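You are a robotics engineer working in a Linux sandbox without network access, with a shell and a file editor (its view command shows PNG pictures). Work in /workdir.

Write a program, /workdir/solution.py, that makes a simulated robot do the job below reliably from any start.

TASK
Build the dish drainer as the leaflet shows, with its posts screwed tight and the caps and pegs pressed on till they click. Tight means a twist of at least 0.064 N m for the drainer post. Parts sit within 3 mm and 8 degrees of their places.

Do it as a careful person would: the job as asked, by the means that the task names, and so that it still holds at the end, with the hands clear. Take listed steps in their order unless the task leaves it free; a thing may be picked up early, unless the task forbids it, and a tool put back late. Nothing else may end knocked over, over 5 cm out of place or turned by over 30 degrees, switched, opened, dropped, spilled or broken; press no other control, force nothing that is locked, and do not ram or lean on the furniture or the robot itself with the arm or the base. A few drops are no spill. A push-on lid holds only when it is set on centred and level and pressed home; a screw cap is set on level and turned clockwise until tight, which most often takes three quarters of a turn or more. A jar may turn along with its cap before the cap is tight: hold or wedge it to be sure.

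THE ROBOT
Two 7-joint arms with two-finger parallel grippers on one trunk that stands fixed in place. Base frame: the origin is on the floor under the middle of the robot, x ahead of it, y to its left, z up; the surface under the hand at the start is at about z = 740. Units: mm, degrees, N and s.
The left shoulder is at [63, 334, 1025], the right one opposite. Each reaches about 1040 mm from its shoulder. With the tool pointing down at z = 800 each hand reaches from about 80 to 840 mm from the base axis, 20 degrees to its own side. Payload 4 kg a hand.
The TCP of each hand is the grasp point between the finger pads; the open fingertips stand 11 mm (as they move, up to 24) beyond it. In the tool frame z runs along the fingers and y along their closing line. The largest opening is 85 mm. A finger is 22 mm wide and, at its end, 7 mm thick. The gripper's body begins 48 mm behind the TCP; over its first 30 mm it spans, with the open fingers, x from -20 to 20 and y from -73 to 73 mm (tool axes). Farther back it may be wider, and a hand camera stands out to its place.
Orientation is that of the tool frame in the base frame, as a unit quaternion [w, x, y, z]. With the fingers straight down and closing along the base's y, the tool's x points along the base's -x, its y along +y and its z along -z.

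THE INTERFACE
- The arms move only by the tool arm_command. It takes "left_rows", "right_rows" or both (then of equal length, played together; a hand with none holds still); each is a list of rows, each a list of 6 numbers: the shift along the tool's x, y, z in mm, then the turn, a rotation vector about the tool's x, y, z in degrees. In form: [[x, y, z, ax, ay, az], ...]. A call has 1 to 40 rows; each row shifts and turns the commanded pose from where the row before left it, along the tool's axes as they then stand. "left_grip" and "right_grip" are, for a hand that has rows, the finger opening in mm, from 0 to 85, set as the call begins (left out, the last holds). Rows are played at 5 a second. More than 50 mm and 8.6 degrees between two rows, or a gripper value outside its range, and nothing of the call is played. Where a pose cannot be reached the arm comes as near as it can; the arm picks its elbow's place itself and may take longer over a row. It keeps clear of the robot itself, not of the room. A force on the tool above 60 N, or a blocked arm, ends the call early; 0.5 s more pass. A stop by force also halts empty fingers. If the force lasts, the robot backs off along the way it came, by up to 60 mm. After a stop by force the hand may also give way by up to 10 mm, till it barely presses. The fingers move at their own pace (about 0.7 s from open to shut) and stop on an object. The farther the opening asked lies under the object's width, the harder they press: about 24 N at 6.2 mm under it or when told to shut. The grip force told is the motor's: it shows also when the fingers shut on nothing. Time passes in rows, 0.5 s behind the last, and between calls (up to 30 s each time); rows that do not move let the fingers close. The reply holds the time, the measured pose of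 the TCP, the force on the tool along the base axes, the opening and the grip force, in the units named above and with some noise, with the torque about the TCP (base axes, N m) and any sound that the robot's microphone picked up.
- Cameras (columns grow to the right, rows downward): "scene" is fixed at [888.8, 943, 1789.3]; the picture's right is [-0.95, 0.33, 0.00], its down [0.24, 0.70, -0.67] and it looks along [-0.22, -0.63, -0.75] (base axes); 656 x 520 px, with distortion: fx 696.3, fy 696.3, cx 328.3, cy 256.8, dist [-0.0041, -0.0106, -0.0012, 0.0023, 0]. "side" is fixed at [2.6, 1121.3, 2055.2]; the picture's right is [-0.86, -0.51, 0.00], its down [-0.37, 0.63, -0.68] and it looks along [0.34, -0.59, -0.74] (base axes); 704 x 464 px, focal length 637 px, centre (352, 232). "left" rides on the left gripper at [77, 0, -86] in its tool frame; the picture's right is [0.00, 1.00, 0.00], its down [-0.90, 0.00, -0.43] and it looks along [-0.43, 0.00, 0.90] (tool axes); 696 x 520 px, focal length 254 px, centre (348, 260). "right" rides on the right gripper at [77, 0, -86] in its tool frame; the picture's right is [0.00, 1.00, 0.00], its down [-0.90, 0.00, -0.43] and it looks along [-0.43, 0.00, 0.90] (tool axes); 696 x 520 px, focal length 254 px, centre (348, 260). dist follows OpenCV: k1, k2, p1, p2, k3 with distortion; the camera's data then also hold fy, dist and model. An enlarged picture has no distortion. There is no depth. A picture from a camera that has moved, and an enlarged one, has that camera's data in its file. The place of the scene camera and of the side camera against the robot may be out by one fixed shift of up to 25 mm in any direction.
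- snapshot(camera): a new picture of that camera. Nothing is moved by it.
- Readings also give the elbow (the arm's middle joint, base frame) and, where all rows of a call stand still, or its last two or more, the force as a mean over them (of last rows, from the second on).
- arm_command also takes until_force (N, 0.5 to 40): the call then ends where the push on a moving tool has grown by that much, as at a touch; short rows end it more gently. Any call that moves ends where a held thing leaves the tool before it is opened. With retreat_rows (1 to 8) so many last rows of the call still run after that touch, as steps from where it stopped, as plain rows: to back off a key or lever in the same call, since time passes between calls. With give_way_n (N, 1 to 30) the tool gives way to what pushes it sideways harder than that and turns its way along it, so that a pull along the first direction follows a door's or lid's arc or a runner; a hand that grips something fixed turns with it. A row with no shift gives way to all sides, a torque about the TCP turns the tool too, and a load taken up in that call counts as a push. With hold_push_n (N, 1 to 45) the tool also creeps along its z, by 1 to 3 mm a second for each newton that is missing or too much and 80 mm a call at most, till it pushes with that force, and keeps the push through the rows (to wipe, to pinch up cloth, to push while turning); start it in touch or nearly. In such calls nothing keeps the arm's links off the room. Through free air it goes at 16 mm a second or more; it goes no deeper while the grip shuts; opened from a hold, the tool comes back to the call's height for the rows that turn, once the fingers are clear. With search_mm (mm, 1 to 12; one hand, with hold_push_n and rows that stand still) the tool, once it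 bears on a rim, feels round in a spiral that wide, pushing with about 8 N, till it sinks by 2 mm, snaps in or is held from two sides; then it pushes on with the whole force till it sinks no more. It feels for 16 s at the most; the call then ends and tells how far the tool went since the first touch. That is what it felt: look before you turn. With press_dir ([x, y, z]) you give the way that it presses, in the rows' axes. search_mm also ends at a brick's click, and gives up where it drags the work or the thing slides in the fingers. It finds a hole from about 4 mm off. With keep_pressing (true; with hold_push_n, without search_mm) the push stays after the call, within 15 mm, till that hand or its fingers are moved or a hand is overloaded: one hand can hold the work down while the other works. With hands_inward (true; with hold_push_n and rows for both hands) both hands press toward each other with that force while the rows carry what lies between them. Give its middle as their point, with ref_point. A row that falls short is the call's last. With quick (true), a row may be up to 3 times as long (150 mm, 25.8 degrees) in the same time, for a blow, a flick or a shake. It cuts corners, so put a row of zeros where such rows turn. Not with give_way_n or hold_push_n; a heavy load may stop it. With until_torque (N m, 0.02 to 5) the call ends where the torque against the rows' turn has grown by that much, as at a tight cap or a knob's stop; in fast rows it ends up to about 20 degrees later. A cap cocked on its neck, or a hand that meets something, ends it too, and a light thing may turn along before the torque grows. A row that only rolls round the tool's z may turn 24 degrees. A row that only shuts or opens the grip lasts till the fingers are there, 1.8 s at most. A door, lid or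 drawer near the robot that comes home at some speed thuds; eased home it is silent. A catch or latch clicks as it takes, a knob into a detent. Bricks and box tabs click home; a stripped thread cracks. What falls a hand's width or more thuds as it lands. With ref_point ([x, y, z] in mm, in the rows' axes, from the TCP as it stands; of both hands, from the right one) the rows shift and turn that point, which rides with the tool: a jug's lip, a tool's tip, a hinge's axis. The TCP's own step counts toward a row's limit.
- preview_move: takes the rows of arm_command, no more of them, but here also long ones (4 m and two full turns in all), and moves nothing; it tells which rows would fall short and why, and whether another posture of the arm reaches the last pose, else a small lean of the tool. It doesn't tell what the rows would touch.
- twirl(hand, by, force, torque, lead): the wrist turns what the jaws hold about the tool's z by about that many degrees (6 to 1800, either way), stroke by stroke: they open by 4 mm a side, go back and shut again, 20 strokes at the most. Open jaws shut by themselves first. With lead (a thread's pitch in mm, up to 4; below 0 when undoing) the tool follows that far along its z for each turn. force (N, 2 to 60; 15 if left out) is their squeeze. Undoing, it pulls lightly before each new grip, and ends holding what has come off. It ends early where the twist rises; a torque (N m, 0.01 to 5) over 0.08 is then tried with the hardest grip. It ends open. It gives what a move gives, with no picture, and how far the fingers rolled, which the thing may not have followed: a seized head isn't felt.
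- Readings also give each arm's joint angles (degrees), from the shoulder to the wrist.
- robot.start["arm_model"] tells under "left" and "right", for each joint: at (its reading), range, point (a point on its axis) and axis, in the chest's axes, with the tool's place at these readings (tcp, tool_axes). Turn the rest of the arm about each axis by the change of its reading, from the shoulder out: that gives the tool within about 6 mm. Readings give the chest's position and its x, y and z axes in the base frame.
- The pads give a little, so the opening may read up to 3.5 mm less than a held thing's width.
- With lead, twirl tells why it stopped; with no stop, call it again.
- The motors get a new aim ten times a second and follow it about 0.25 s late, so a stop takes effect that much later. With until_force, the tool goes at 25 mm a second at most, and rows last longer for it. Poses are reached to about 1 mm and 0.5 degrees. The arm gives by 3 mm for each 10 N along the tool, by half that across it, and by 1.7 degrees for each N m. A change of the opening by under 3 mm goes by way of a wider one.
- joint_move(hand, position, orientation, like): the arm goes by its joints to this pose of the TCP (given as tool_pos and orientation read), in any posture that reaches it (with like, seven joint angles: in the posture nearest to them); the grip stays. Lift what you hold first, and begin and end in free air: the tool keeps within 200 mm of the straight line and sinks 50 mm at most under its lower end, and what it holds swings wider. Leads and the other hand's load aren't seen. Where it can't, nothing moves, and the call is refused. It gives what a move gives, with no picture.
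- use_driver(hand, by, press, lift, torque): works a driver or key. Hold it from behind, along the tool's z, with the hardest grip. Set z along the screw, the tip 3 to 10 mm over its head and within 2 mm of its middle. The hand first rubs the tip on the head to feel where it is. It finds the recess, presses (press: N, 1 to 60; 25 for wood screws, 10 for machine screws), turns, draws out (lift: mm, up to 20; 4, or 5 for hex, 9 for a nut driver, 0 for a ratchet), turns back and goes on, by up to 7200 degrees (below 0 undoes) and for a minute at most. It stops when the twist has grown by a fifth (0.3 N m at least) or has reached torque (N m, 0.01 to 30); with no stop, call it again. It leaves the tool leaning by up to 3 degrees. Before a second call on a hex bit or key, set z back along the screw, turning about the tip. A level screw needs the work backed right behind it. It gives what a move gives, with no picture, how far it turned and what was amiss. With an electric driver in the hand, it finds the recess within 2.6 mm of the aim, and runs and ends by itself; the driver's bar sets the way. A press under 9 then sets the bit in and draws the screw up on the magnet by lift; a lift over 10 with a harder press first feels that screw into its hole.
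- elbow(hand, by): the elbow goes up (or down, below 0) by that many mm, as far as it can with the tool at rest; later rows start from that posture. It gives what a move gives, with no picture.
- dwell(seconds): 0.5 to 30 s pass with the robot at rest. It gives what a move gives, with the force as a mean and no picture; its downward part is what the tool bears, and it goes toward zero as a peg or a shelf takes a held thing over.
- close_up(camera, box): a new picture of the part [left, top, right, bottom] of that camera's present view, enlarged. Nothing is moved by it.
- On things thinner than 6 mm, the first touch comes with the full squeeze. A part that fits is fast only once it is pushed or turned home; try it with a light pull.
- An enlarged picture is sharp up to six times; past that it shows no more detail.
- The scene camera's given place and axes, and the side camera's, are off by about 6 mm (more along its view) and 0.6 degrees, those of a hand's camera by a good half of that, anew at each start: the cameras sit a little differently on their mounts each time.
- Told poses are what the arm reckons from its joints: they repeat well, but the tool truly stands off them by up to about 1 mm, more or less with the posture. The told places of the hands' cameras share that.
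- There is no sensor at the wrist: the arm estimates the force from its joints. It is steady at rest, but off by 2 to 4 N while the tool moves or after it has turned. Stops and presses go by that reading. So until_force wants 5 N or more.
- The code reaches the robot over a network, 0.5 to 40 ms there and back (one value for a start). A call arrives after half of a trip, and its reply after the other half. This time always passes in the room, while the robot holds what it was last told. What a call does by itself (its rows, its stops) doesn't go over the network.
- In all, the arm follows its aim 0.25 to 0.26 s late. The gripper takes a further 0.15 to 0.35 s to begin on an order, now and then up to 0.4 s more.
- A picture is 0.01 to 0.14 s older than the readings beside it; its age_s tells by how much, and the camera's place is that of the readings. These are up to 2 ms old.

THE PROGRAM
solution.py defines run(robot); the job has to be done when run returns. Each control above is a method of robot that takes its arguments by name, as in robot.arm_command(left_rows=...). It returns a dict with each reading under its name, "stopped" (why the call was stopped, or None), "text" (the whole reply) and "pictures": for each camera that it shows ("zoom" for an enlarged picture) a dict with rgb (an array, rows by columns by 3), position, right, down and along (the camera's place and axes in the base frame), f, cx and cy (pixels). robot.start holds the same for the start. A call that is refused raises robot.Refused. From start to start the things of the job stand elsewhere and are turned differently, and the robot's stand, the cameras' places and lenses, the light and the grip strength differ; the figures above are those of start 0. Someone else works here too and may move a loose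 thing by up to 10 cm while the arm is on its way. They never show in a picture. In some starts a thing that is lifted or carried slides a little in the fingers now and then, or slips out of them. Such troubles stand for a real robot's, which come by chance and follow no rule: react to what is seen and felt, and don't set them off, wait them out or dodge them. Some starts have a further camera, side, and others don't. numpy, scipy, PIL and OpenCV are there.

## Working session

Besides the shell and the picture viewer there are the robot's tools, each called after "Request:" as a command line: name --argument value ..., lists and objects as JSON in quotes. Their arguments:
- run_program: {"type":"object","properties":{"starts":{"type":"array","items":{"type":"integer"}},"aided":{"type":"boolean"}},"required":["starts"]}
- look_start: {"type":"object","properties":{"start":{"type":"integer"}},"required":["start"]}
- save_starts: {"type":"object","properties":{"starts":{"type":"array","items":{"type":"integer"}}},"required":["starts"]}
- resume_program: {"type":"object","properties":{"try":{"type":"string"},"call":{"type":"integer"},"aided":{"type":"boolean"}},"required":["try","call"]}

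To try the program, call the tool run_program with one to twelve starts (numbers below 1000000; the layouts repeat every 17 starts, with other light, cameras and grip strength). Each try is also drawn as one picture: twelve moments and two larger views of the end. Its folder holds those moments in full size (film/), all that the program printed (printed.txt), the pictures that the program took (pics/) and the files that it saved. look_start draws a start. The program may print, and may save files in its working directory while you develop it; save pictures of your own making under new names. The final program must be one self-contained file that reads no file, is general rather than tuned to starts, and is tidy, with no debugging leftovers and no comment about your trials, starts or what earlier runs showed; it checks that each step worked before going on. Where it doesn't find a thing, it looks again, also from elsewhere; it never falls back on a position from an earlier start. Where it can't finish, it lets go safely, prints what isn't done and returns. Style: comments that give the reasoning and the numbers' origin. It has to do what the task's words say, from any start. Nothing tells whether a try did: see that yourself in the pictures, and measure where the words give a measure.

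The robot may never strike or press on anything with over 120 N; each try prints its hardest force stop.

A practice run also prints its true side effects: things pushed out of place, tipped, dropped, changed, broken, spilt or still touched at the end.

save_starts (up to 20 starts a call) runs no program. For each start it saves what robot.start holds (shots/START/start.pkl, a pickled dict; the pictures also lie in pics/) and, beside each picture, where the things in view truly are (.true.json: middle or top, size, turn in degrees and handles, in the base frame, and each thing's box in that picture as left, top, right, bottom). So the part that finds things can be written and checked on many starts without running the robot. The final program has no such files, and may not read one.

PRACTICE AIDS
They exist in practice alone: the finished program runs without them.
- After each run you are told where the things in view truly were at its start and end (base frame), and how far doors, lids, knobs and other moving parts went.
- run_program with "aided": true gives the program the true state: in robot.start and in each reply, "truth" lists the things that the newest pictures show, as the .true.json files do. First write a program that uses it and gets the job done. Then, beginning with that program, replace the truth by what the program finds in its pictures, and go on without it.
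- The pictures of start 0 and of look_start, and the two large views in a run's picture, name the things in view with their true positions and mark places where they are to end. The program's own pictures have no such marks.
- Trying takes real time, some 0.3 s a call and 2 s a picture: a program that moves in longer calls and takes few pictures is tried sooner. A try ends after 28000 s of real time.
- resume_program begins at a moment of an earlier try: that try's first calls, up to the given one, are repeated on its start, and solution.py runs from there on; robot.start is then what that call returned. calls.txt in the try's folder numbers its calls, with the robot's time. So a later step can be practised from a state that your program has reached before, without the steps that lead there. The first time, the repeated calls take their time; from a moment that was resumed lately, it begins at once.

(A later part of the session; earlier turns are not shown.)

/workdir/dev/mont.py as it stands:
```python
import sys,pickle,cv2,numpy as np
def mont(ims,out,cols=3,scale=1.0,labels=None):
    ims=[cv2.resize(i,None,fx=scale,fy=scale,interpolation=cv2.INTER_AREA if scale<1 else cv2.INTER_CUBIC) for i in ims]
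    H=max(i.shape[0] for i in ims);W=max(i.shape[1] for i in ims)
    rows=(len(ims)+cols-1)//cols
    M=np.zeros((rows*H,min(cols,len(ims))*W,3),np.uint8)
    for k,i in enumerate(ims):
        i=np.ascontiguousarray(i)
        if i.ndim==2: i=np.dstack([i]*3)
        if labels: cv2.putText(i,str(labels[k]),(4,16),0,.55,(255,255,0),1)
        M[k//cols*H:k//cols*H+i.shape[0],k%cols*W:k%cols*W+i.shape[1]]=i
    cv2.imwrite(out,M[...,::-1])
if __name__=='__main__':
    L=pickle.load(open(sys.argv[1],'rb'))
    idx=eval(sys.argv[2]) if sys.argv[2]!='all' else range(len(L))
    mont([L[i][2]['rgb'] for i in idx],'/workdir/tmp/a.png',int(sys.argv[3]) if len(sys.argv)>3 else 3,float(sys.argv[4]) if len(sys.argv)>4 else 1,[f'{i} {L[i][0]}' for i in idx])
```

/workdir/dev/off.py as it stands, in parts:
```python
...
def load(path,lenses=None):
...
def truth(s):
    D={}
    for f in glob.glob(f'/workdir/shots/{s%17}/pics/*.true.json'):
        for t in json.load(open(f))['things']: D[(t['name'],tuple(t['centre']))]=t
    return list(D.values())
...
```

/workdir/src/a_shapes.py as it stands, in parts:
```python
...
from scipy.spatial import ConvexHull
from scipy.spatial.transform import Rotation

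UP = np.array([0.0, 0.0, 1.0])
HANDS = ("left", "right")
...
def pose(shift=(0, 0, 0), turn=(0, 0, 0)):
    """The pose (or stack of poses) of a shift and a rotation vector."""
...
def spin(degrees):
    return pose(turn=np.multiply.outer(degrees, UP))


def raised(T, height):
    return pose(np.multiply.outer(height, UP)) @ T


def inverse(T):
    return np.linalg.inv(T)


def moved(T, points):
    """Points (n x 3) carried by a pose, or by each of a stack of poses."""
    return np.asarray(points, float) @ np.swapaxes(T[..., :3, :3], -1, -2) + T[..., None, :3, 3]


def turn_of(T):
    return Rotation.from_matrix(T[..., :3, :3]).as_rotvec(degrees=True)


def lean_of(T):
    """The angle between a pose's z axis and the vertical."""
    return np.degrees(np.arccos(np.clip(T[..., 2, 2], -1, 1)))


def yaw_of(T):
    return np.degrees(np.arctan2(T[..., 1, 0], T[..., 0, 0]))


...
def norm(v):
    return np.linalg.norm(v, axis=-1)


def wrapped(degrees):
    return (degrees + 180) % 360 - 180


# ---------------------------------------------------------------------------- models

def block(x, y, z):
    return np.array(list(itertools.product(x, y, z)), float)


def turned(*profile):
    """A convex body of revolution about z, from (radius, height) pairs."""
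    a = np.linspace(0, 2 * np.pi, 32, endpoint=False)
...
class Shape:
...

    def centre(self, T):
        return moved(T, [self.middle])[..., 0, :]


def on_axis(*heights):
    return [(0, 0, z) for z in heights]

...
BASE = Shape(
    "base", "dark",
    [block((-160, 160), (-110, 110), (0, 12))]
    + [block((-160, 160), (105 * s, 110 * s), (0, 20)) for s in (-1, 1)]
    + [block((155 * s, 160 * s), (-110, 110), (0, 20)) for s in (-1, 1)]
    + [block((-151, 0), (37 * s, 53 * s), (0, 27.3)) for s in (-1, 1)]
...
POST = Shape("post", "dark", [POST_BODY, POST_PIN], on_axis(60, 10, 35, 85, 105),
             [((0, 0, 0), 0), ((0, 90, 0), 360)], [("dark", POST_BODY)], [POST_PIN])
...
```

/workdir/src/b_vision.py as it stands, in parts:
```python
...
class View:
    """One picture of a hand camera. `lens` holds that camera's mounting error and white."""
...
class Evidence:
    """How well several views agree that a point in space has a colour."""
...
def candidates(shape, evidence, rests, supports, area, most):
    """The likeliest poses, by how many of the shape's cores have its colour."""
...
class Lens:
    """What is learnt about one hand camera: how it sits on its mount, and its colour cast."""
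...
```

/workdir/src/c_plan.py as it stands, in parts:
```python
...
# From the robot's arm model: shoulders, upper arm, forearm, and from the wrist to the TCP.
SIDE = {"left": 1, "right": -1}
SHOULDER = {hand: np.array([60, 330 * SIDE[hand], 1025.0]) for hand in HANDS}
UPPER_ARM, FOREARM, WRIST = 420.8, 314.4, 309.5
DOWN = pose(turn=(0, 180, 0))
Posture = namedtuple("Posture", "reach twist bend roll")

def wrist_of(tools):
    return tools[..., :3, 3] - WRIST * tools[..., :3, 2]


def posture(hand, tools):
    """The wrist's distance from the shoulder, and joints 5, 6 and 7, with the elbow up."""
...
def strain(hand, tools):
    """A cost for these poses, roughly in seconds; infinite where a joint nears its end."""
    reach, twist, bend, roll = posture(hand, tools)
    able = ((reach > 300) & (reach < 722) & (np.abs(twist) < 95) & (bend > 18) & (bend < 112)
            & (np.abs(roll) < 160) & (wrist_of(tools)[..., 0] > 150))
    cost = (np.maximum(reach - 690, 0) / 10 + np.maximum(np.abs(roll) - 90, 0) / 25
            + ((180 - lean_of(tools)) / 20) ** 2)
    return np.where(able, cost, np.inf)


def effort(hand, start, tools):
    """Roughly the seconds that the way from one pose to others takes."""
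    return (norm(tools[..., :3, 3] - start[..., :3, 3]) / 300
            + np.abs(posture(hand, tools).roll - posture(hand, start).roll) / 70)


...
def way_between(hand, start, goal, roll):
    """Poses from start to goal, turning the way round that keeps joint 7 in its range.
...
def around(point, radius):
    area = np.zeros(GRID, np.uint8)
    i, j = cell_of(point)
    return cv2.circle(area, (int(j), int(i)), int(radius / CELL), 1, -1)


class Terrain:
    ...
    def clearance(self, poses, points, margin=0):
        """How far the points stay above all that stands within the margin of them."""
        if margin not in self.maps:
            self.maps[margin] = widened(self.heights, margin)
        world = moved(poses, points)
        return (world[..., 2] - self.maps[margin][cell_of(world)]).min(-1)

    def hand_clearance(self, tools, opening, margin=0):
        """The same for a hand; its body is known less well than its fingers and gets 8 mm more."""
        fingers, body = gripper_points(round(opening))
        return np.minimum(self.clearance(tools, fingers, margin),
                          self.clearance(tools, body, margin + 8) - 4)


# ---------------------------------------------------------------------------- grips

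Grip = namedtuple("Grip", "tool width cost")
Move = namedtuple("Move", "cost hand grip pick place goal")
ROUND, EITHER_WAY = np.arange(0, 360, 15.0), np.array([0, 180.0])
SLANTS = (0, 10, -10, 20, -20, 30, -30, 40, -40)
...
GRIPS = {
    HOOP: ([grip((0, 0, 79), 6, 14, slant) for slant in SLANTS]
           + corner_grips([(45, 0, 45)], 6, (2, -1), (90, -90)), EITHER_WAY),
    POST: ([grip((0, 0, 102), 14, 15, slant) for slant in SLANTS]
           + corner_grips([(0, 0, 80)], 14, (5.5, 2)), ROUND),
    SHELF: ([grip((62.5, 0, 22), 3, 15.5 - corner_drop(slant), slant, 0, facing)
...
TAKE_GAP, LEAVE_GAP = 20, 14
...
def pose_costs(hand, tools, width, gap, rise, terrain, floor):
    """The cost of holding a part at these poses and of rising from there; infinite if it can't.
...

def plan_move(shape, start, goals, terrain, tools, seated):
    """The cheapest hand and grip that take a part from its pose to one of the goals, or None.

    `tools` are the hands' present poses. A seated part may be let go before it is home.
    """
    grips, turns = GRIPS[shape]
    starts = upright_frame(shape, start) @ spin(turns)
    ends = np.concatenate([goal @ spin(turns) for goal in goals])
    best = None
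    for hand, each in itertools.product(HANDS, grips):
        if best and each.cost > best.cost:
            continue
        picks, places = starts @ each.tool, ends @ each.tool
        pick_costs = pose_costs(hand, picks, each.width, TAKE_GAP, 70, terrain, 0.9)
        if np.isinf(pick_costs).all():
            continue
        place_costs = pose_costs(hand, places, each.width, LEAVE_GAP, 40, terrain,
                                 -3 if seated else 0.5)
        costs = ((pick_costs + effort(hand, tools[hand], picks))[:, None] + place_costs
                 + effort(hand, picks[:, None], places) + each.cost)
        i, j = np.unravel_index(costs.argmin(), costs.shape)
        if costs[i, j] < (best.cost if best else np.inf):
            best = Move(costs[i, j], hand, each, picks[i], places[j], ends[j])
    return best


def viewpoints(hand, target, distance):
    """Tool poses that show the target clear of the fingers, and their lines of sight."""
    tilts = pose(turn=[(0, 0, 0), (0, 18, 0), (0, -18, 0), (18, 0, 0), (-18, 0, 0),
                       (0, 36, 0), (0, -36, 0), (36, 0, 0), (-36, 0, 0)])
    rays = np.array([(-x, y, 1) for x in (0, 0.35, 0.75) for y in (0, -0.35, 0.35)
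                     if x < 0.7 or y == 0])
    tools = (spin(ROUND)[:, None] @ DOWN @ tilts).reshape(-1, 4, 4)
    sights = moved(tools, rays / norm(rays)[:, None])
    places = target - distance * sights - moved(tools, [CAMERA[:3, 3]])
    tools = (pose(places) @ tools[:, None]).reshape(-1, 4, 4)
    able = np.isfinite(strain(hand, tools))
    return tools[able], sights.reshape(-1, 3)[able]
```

```bash
cd /workdir; python3 - <<'E'
import re
p='src/a_shapes.py';s=open(p).read()
s=s.replace("from scipy.spatial.transform import Rotation\n","from scipy.spatial.distance import cdist\nfrom scipy.spatial.transform import Rotation, Slerp\n")
s=s.replace('''def wrapped(degrees):
    return (degrees + 180) % 360 - 180
''','''def wrapped(degrees):
    return (degrees + 180) % 360 - 180


def apart(A, B):
    """The distance and the angle between two poses."""
    return norm(A[..., :3, 3] - B[..., :3, 3]), norm(turn_of(inverse(A) @ B))


def angle_between(a, b):
    return np.degrees(np.arccos(np.clip((a * b).sum(-1) / (norm(a) * norm(b) + 1e-9), -1, 1)))
''')
s=s.replace('''    def centre(self, T):
        return moved(T, [self.middle])[..., 0, :]
''','''    def centre(self, T):
        return moved(T, [self.middle])[..., 0, :]

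    def pieces(self, T):
        return [moved(T, piece) for piece in self.solids]
''')
open(p,'w').write(s)

p='src/c_plan.py';s=open(p).read()
s=s.replace('''def effort(hand''','''def high_elbow(hand, tools):
    """Where the elbow is when it stands as high as it can."""
    arm = wrist_of(tools) - SHOULDER[hand]
    reach = norm(arm)[..., None]
    along = np.minimum((UPPER_ARM ** 2 - FOREARM ** 2 + reach ** 2) / (2 * reach), UPPER_ARM)
    across = UP - arm * arm[..., 2:] / reach ** 2
    return (SHOULDER[hand] + along * arm / reach
            + np.sqrt(UPPER_ARM ** 2 - along ** 2) * across / norm(across)[..., None])


def arm_gap(hand, tools, other_tool):
    """For each pose, the distance between the middle lines of the two hands and forearms."""
    def line(side, poses):
        joints = poses[..., :3, 3], wrist_of(poses), high_elbow(side, poses)
        return np.stack([a + (b - a) * t for a, b in zip(joints, joints[1:])
                         for t in (0, 0.25, 0.5, 0.75)], -2)
    gaps = cdist(line(hand, tools).reshape(-1, 3), line(OTHER[hand], other_tool))
    return gaps.reshape(len(tools), -1).min(1)


def effort(hand''')
s=s.replace('''SIDE = {"left": 1, "right": -1}
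''','''SIDE, OTHER = {"left": 1, "right": -1}, {"left": "right", "right": "left"}
''')
s=s.replace("UPPER_ARM, FOREARM, WRIST = 420.8, 314.4, 309.5\n","UPPER_ARM, FOREARM, WRIST = 420.8, 314.4, 309.5\nLONGEST = UPPER_ARM + FOREARM - 13\n")
s=s.replace("(reach < 722)","(reach < LONGEST)")
s=s.replace('''# ---------------------------------------------------------------------------- grips
''','''def flight(hand, way, terrain, opening, load):
    """The way, raised to one hill that keeps the hand and its load 18 mm above the terrain,
    and drawn in toward the shoulder where the height takes it out of reach."""
    way = way.copy()
    for _ in range(3):
        room = terrain.hand_clearance(way, opening, 14)
        if load is not None:
            room = np.minimum(room, terrain.clearance(way, load, 14))
        z = way[:, 2, 3] + np.maximum(18 - room, 0)
        way[:, 2, 3] = np.minimum(np.maximum.accumulate(z), np.maximum.accumulate(z[::-1])[::-1])
        arm = wrist_of(way) - SHOULDER[hand]
        level = np.sqrt(np.maximum((LONGEST + 3) ** 2 - arm[:, 2] ** 2, 300 ** 2))
        way[:, :2, 3] -= arm[:, :2] * np.maximum(1 - level / norm(arm[:, :2]), 0)[:, None]
    return way


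# ---------------------------------------------------------------------------- grips
''')
s=s.replace('''def plan_move(shape''','''def plan_place(hand, tool, shape, held, width, goals, terrain, seated):
    """The best pose of the tool that brings a held part to one of the goals, or None."""
    places = np.concatenate([goal @ spin(GRIPS[shape][1]) for goal in goals]) @ inverse(held)
    costs = place_costs(hand, places, width, terrain, seated) + 3 * effort(hand, tool, places)
    return places[costs.argmin()] if np.isfinite(costs.min()) else None


def place_costs(hand, places, width, terrain, seated):
    """A seated part may be let go before it is home, so its fingers may lack some room."""
    return pose_costs(hand, places, width, LEAVE_GAP, 40, terrain, -3 if seated else 0.5)


def plan_move(shape''')
s=s.replace('''
    `tools` are the hands' present poses. A seated part may be let go before it is home.
    """''','''

    `tools` are the hands' present poses."""'''[1:])
s=s.replace('''        place_costs = pose_costs(hand, places, each.width, LEAVE_GAP, 40, terrain,
                                 -3 if seated else 0.5)
        costs = ((pick_costs + effort(hand, tools[hand], picks))[:, None] + place_costs
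''','''        costs = ((pick_costs + effort(hand, tools[hand], picks))[:, None]
                 + place_costs(hand, places, each.width, terrain, seated)
''')
s=s.replace("Move(costs[i, j], hand, each, picks[i], places[j], ends[j])","Move(costs[i, j], hand, each, picks[i], goals[j // len(turns)])")
s=s.replace('"cost hand grip pick place goal"','"cost hand grip pick goal"')
s=s.replace('''def viewpoints(''','''def plan_stroke(post, terrain, first_hand):
    """The hand, and its poses 10 degrees apart, for the best clockwise stroke on a post.

    Where no hand reaches the post from straight above, a slanted one goes round like a crank."""
    best = (0, None, None)
    for hand, each in itertools.product(HANDS, GRIPS[POST][0][:len(SLANTS)]):
        tools = post @ spin(-10.0 * np.arange(36)) @ each.tool
        costs = strain(hand, tools)
        able = np.isfinite(costs) & (terrain.hand_clearance(tools, 14 + LEAVE_GAP, 6) > 5)
        slant = 180 - lean_of(tools[0])
        for first, count in itertools.product(range(36), range(5, 24)):
            steps = (first + np.arange(count)) % 36
            if able[steps].all() and np.abs(np.diff(posture(hand, tools[steps]).roll)).max() < 40:
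                worth = (count * (3 if slant < 3 else 1) * (1.2 if hand == first_hand else 1)
                         / (1 + 0.1 * costs[steps].max()))
                if worth > best[0]:
                    best = (worth, hand, tools[steps])
    return best[1:]


def viewpoints(''')
open(p,'w').write(s)
E
cat > src/d_arms.py <<'E'


# ---------------------------------------------------------------------------- arms

class Setback(Exception):
    """A step went wrong; looking again and trying anew may mend it."""


# Paces, as mm and degrees to a row. A plain row may have 50 and 8.6, a quick one three times that.
BRISK, STEADY, GENTLE, CREEP = (80, 16), (40, 8), (12, 4), (2.5, 1)
STILL = [[0.0] * 6]
# The arm's force reading is off by up to 4 N while it moves; a touch is twice that.
TOUCH = 8
# Each hand's camera stands out 100 mm from its middle line.
ARM_GAP = 215


def rows_through(poses, pace):
    """Rows that lead through these poses at an even pace."""
    distances, angles = apart(poses[:-1], poses[1:])
    clock = np.r_[0, np.cumsum(np.maximum(distances / pace[0], angles / pace[1]) + 1e-6)]
    ticks = np.linspace(0, clock[-1], int(clock[-1]) + 2)
    stops = pose(np.stack([np.interp(ticks, clock, poses[:, k, 3]) for k in range(3)], 1))
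    stops[:, :3, :3] = Slerp(clock, Rotation.from_matrix(poses[:, :3, :3]))(ticks).as_matrix()
    steps = inverse(stops[:-1]) @ stops[1:]
    return np.c_[steps[:, :3, 3], turn_of(steps)].tolist()


class Arms:
    """The robot's controls, in terms of poses."""

    def __init__(self, robot):
        self.robot, self.now = robot, robot.start
        self.lenses = {hand: Lens() for hand in HANDS}
        self.clicks = 0

    def call(self, name, **arguments):
        """Works a control, and returns why it stopped early, if it did."""
        try:
            self.now = getattr(self.robot, name)(**arguments)
        except self.robot.Refused as refusal:
            raise Setback(f"{name} was refused: {refusal}") from refusal
        self.clicks += "click" in self.now["text"]
        return self.now["stopped"]

    def tool(self, hand):
        w, x, y, z = self.now[hand + "_orientation"]
        return pose(self.now[hand + "_tool_pos"],
                    Rotation.from_quat([x, y, z, w]).as_rotvec(degrees=True))

    def opening(self, hand):
        return self.now[hand + "_gripper_width"]

    def play(self, hand, rows, opening=None, **options):
        if opening is not None:
            options[hand + "_grip"] = float(np.clip(opening, 0, 85))
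        for first in range(0, len(rows), 40):
            stopped = self.call("arm_command", **{hand + "_rows": rows[first:first + 40]}, **options)
            if stopped:
                return stopped
        return None

    def follow(self, hand, poses, pace, opening=None, rest=0):
        """Goes through these poses in free air, and then stands still for `rest` rows."""
        rows = rows_through(np.array([self.tool(hand), *poses]), pace) + STILL * rest
        stopped = self.play(hand, rows, opening, quick=pace == BRISK)
        if stopped:
            raise Setback(f"the {hand} hand {stopped}")

    def settle(self, hand, goal, pace=GENTLE):
        """Goes straight to a pose nearby, and makes up for what the joints' friction leaves."""
        for _ in range(3):
            distance, angle = apart(self.tool(hand), goal)
            if distance < 0.5 and angle < 0.4:
                return
            self.follow(hand, [goal], pace, rest=1)

    def lower(self, hand, depth, pace=CREEP):
        """Goes straight down until it touches something; tells whether it did."""
        tool = self.tool(hand)
        rows = rows_through(np.array([tool, raised(tool, -depth)]), pace)
        return bool(self.play(hand, rows, until_force=TOUCH))

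    def press(self, hand, force, seconds, **options):
        """Presses straight down with this force."""
        down = (self.tool(hand)[:3, :3].T @ -UP).tolist()
        self.play(hand, STILL * round(5 * seconds), hold_push_n=force, press_dir=down, **options)

    def set_fingers(self, hand, opening):
        self.play(hand, STILL, opening)

    def mind_elbow(self, hand):
        """Rolls swing the elbow outward, where a wall may be; this puts it up again."""
        elbow, high = np.array(self.now[hand + "_elbow"]), high_elbow(hand, self.tool(hand))
        if SIDE[hand] * elbow[1] > 460 and SIDE[hand] * (elbow[1] - high[1]) > 90:
            self.call("elbow", hand=hand, by=300)

    def travel(self, hand, goal, terrain, opening=None, load=None):
        """Goes straight up, across above the terrain, and straight down to the goal.

        `load` holds the points of what the hand carries, in the tool frame."""
        pace = BRISK if load is None else STEADY
        for _ in range(3):
            way = way_between(hand, self.tool(hand), goal, self.now[hand + "_joint angles"][6])
            for width in {round(self.opening(hand)), round(opening or self.opening(hand))}:
                way = flight(hand, way, terrain, width, load)
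            if way[:, 2, 3].max() > 1200:
                raise Setback(f"there is no clear way for the {hand} hand")
            if apart(self.tool(hand), way[0])[0] > 3:
                self.follow(hand, way[:1], STEADY)
            # The elbow swings by half the roll, so it is minded after each 70 degrees.
            legs = int(np.ptp(np.unwrap(posture(hand, way).roll, period=360)) / 70) + 1
            for leg in np.array_split(way, legs):
                self.follow(hand, leg, pace, opening)
                self.mind_elbow(hand)
            distance, angle = apart(self.tool(hand), way[-1])
            if distance < 10 and angle < 3:
                self.follow(hand, [way[-1], goal], STEADY, rest=2)
                return
            self.call("elbow", hand=hand, by=300)
        raise Setback(f"the {hand} hand does not reach its goal")

    def look(self, hand, points=None):
        """A picture of this hand's camera, enlarged to these points if any are given."""
        eye = self.tool(hand) @ CAMERA
        if points is None:
            picture = self.robot.snapshot(camera=hand)["pictures"][hand]
        else:
            local = moved(inverse(eye), points)
            uv = PICTURE / 2 + FOCAL * local[:, :2] / np.maximum(local[:, 2:], 20)
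            low, high = np.clip([uv.min(0) - 12, uv.max(0) + 12], 0, PICTURE)
            size = PICTURE * np.clip(((high - low) / PICTURE).max(), 0.2, 1)
            corner = np.clip((low + high - size) / 2, 0, PICTURE - size)
            box = [int(edge) for edge in (*corner, *(corner + size))]
            picture = self.robot.close_up(camera=hand, box=box)["pictures"]["zoom"]
        # The picture tells its axes more finely than the quaternion does.
        axes = np.c_[picture["right"], picture["down"], picture["along"]]
        eye[:3, :3] = Rotation.from_matrix(axes).as_matrix()
        return View(picture, self.lenses[hand], eye, self.opening(hand))
E
cat > dev/t11.py <<'E'
exec(open('/workdir/dev/off.py').read())
HALF=pose((-76,0,0))@spin(180)@pose((76,0,0))
for s in (0,4,7,10,14,16):
    V,lenses=load(f'runs/011_start{s}/log.pkl');S=[v for v in V if v and v.tag=='survey']
    tb=[t for t in truth(s) if 'base' in t['name']][0];print(s,tb['centre'],tb['yaw'])
    area=around((480,0),420)
    for v in S:
        t=time.time();F=[]
        for g in candidates(BASE,Evidence([v],'dark'),BASE.rests,[740],area,2):
            for flip in (np.eye(4),HALF): F.append(fit(BASE,g@flip,[v],(4,4,2,.3,.3,2)))
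        print('  ',v.hand,'%.1fs'%(time.time()-t),' | '.join('%s %.0f a%.2f n%d'%(f.pose[:2,3].round(),yaw_of(f.pose),f.agreement,f.count) for f in sorted(F,key=lambda f:-f.agreement)[:3]))
E
time python3 dev/t11.py
```

```text
0 [604.0, 0.0, 753.0] -11.0
   right 0.3s 
   left 0.5s [628. 288.] -50 a0.21 n18 | [714. 333.] 0 a0.18 n16 | [559. 330.] -179 a0.16 n16
   left 0.9s [670. 450.] 52 a0.18 n23 | [632. 400.] 51 a0.18 n23 | [533. 279.] -127 a0.15 n21
   left 1.2s [604.  -0.] -11 a0.95 n116 | [574.   6.] -11 a0.62 n80 | [455.  29.] 169 a0.60 n74
   right 0.7s [ 821. -167.] 6 a0.27 n25 | [ 671. -184.] -174 a0.22 n25 | [335. -75.] 85 a0.18 n16
   right 1.1s [601.   3.] -11 a0.85 n107 | [570.  10.] -11 a0.63 n82 | [451.  32.] 169 a0.58 n72
4 [397.0, -60.0, 753.0] 18.0
   right 0.3s [ 434. -339.] 4 a0.21 n22 | [ 281. -348.] -177 a0.20 n22 | [ 303. -286.] 117 a0.17 n16
   left 0.1s 
   left 0.9s [316. 219.] -133 a0.16 n19 | [419. 331.] 47 a0.16 n21 | [446. 305.] 44 a0.14 n19
   left 1.1s [393. -60.] 18 a0.87 n103 | [ 247. -108.] -162 a0.63 n70 | [373. 284.] 126 a0.16 n16
   right 1.1s [ 316. -366.] -122 a0.21 n26 | [ 398. -238.] 58 a0.19 n25 | [ 513. -409.] -30 a0.18 n24
   right 1.1s [396. -58.] 18 a0.94 n131 | [396. -58.] 18 a0.91 n126 | [ 251. -105.] -162 a0.59 n82
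7 [402.0, 105.0, 753.0] -178.0
   right 0.1s 
   left 0.3s [420. 296.] -52 a0.19 n17 | [326. 415.] 128 a0.16 n19 | [371. 299.] -134 a0.15 n13
   left 0.6s [417. 436.] 48 a0.21 n26 | [317. 321.] -133 a0.18 n22 | [390. 389.] -138 a0.15 n18
   left 1.1s [407. 108.] -178 a0.95 n133 | [407. 108.] -178 a0.95 n133 | [559. 114.] 2 a0.58 n80
   right 0.4s [480. -91.] 69 a0.17 n16 | [ 246. -126.] 179 a0.16 n12 | [ 400. -128.] -1 a0.16 n14
   right 1.1s [443. 169.] -42 a0.23 n28 | [ 354. -138.] -114 a0.21 n28 | [330. 266.] 140 a0.19 n19
10 [614.0, -123.0, 753.0] -86.0
   right 0.3s [ 313. -424.] -162 a0.16 n22 | [ 458. -379.] 17 a0.13 n16
   left 0.2s 
   left 0.8s [521. 157.] -135 a0.16 n17 | [521. 158.] -135 a0.15 n17 | [626. 266.] 48 a0.15 n20
   left 1.1s [ 614. -125.] -86 a0.85 n91 | [603.  27.] 94 a0.60 n68 | [ 615. -155.] -86 a0.58 n58
   right 0.7s [ 842. -131.] -4 a0.17 n11 | [ 691. -121.] 176 a0.14 n12 | [752. -96.] 58 a0.14 n13
   right 1.1s [ 614. -122.] -86 a0.93 n127 | [ 614. -122.] -86 a0.86 n118 | [604.  30.] 94 a0.62 n79
14 [498.0, -119.0, 753.0] -92.0
   right 0.3s [ 502. -316.] 130 a0.18 n18 | [ 598. -432.] -50 a0.13 n17 | [ 635. -462.] -42 a0.13 n18
   left 0.1s 
   left 0.6s [428. 147.] -130 a0.22 n23 | [562.  94.] -42 a0.20 n16 | [448. 198.] 138 a0.17 n18
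   left 1.1s [ 498. -116.] -91 a0.83 n106 | [ 497. -146.] -92 a0.56 n72 | [502.  37.] 89 a0.54 n71
   right 0.8s [ 110. -195.] 126 a0.25 n23 | [ 198. -319.] -52 a0.21 n24 | [ 617. -133.] 149 a0.15 n15
   right 1.1s [ 498. -117.] -92 a0.93 n126 | [ 498. -117.] -92 a0.91 n124 | [502.  34.] 88 a0.64 n82
16 [535.0, -20.0, 753.0] -90.0
   right 0.4s [ 579. -321.] 9 a0.20 n20 | [ 426. -345.] -171 a0.18 n19 | [ 397. -295.] 127 a0.17 n16
   left 0.4s [614. 227.] -76 a0.24 n15 | [645. 309.] -44 a0.13 n12 | [575. 376.] 105 a0.10 n8
   left 0.9s [572. 221.] -56 a0.18 n22 | [486. 347.] 124 a0.18 n24 | [427. 226.] -130 a0.15 n19
   left 1.0s [536. -21.] -90 a0.91 n115 | [536.  10.] -91 a0.59 n76 | [537. 131.] 90 a0.58 n79
   right 0.7s [ 402. -275.] 155 a0.18 n24 | [ 538. -337.] -25 a0.17 n23 | [ 509. -160.] 63 a0.15 n16
   right 1.1s [ 444. -233.] -45 a0.19 n21 | [ 334. -126.] 136 a0.17 n23 | [ 334. -126.] 136 a0.17 n23
real	0m26.925s
user	0m25.108s
sys	0m1.999s
```

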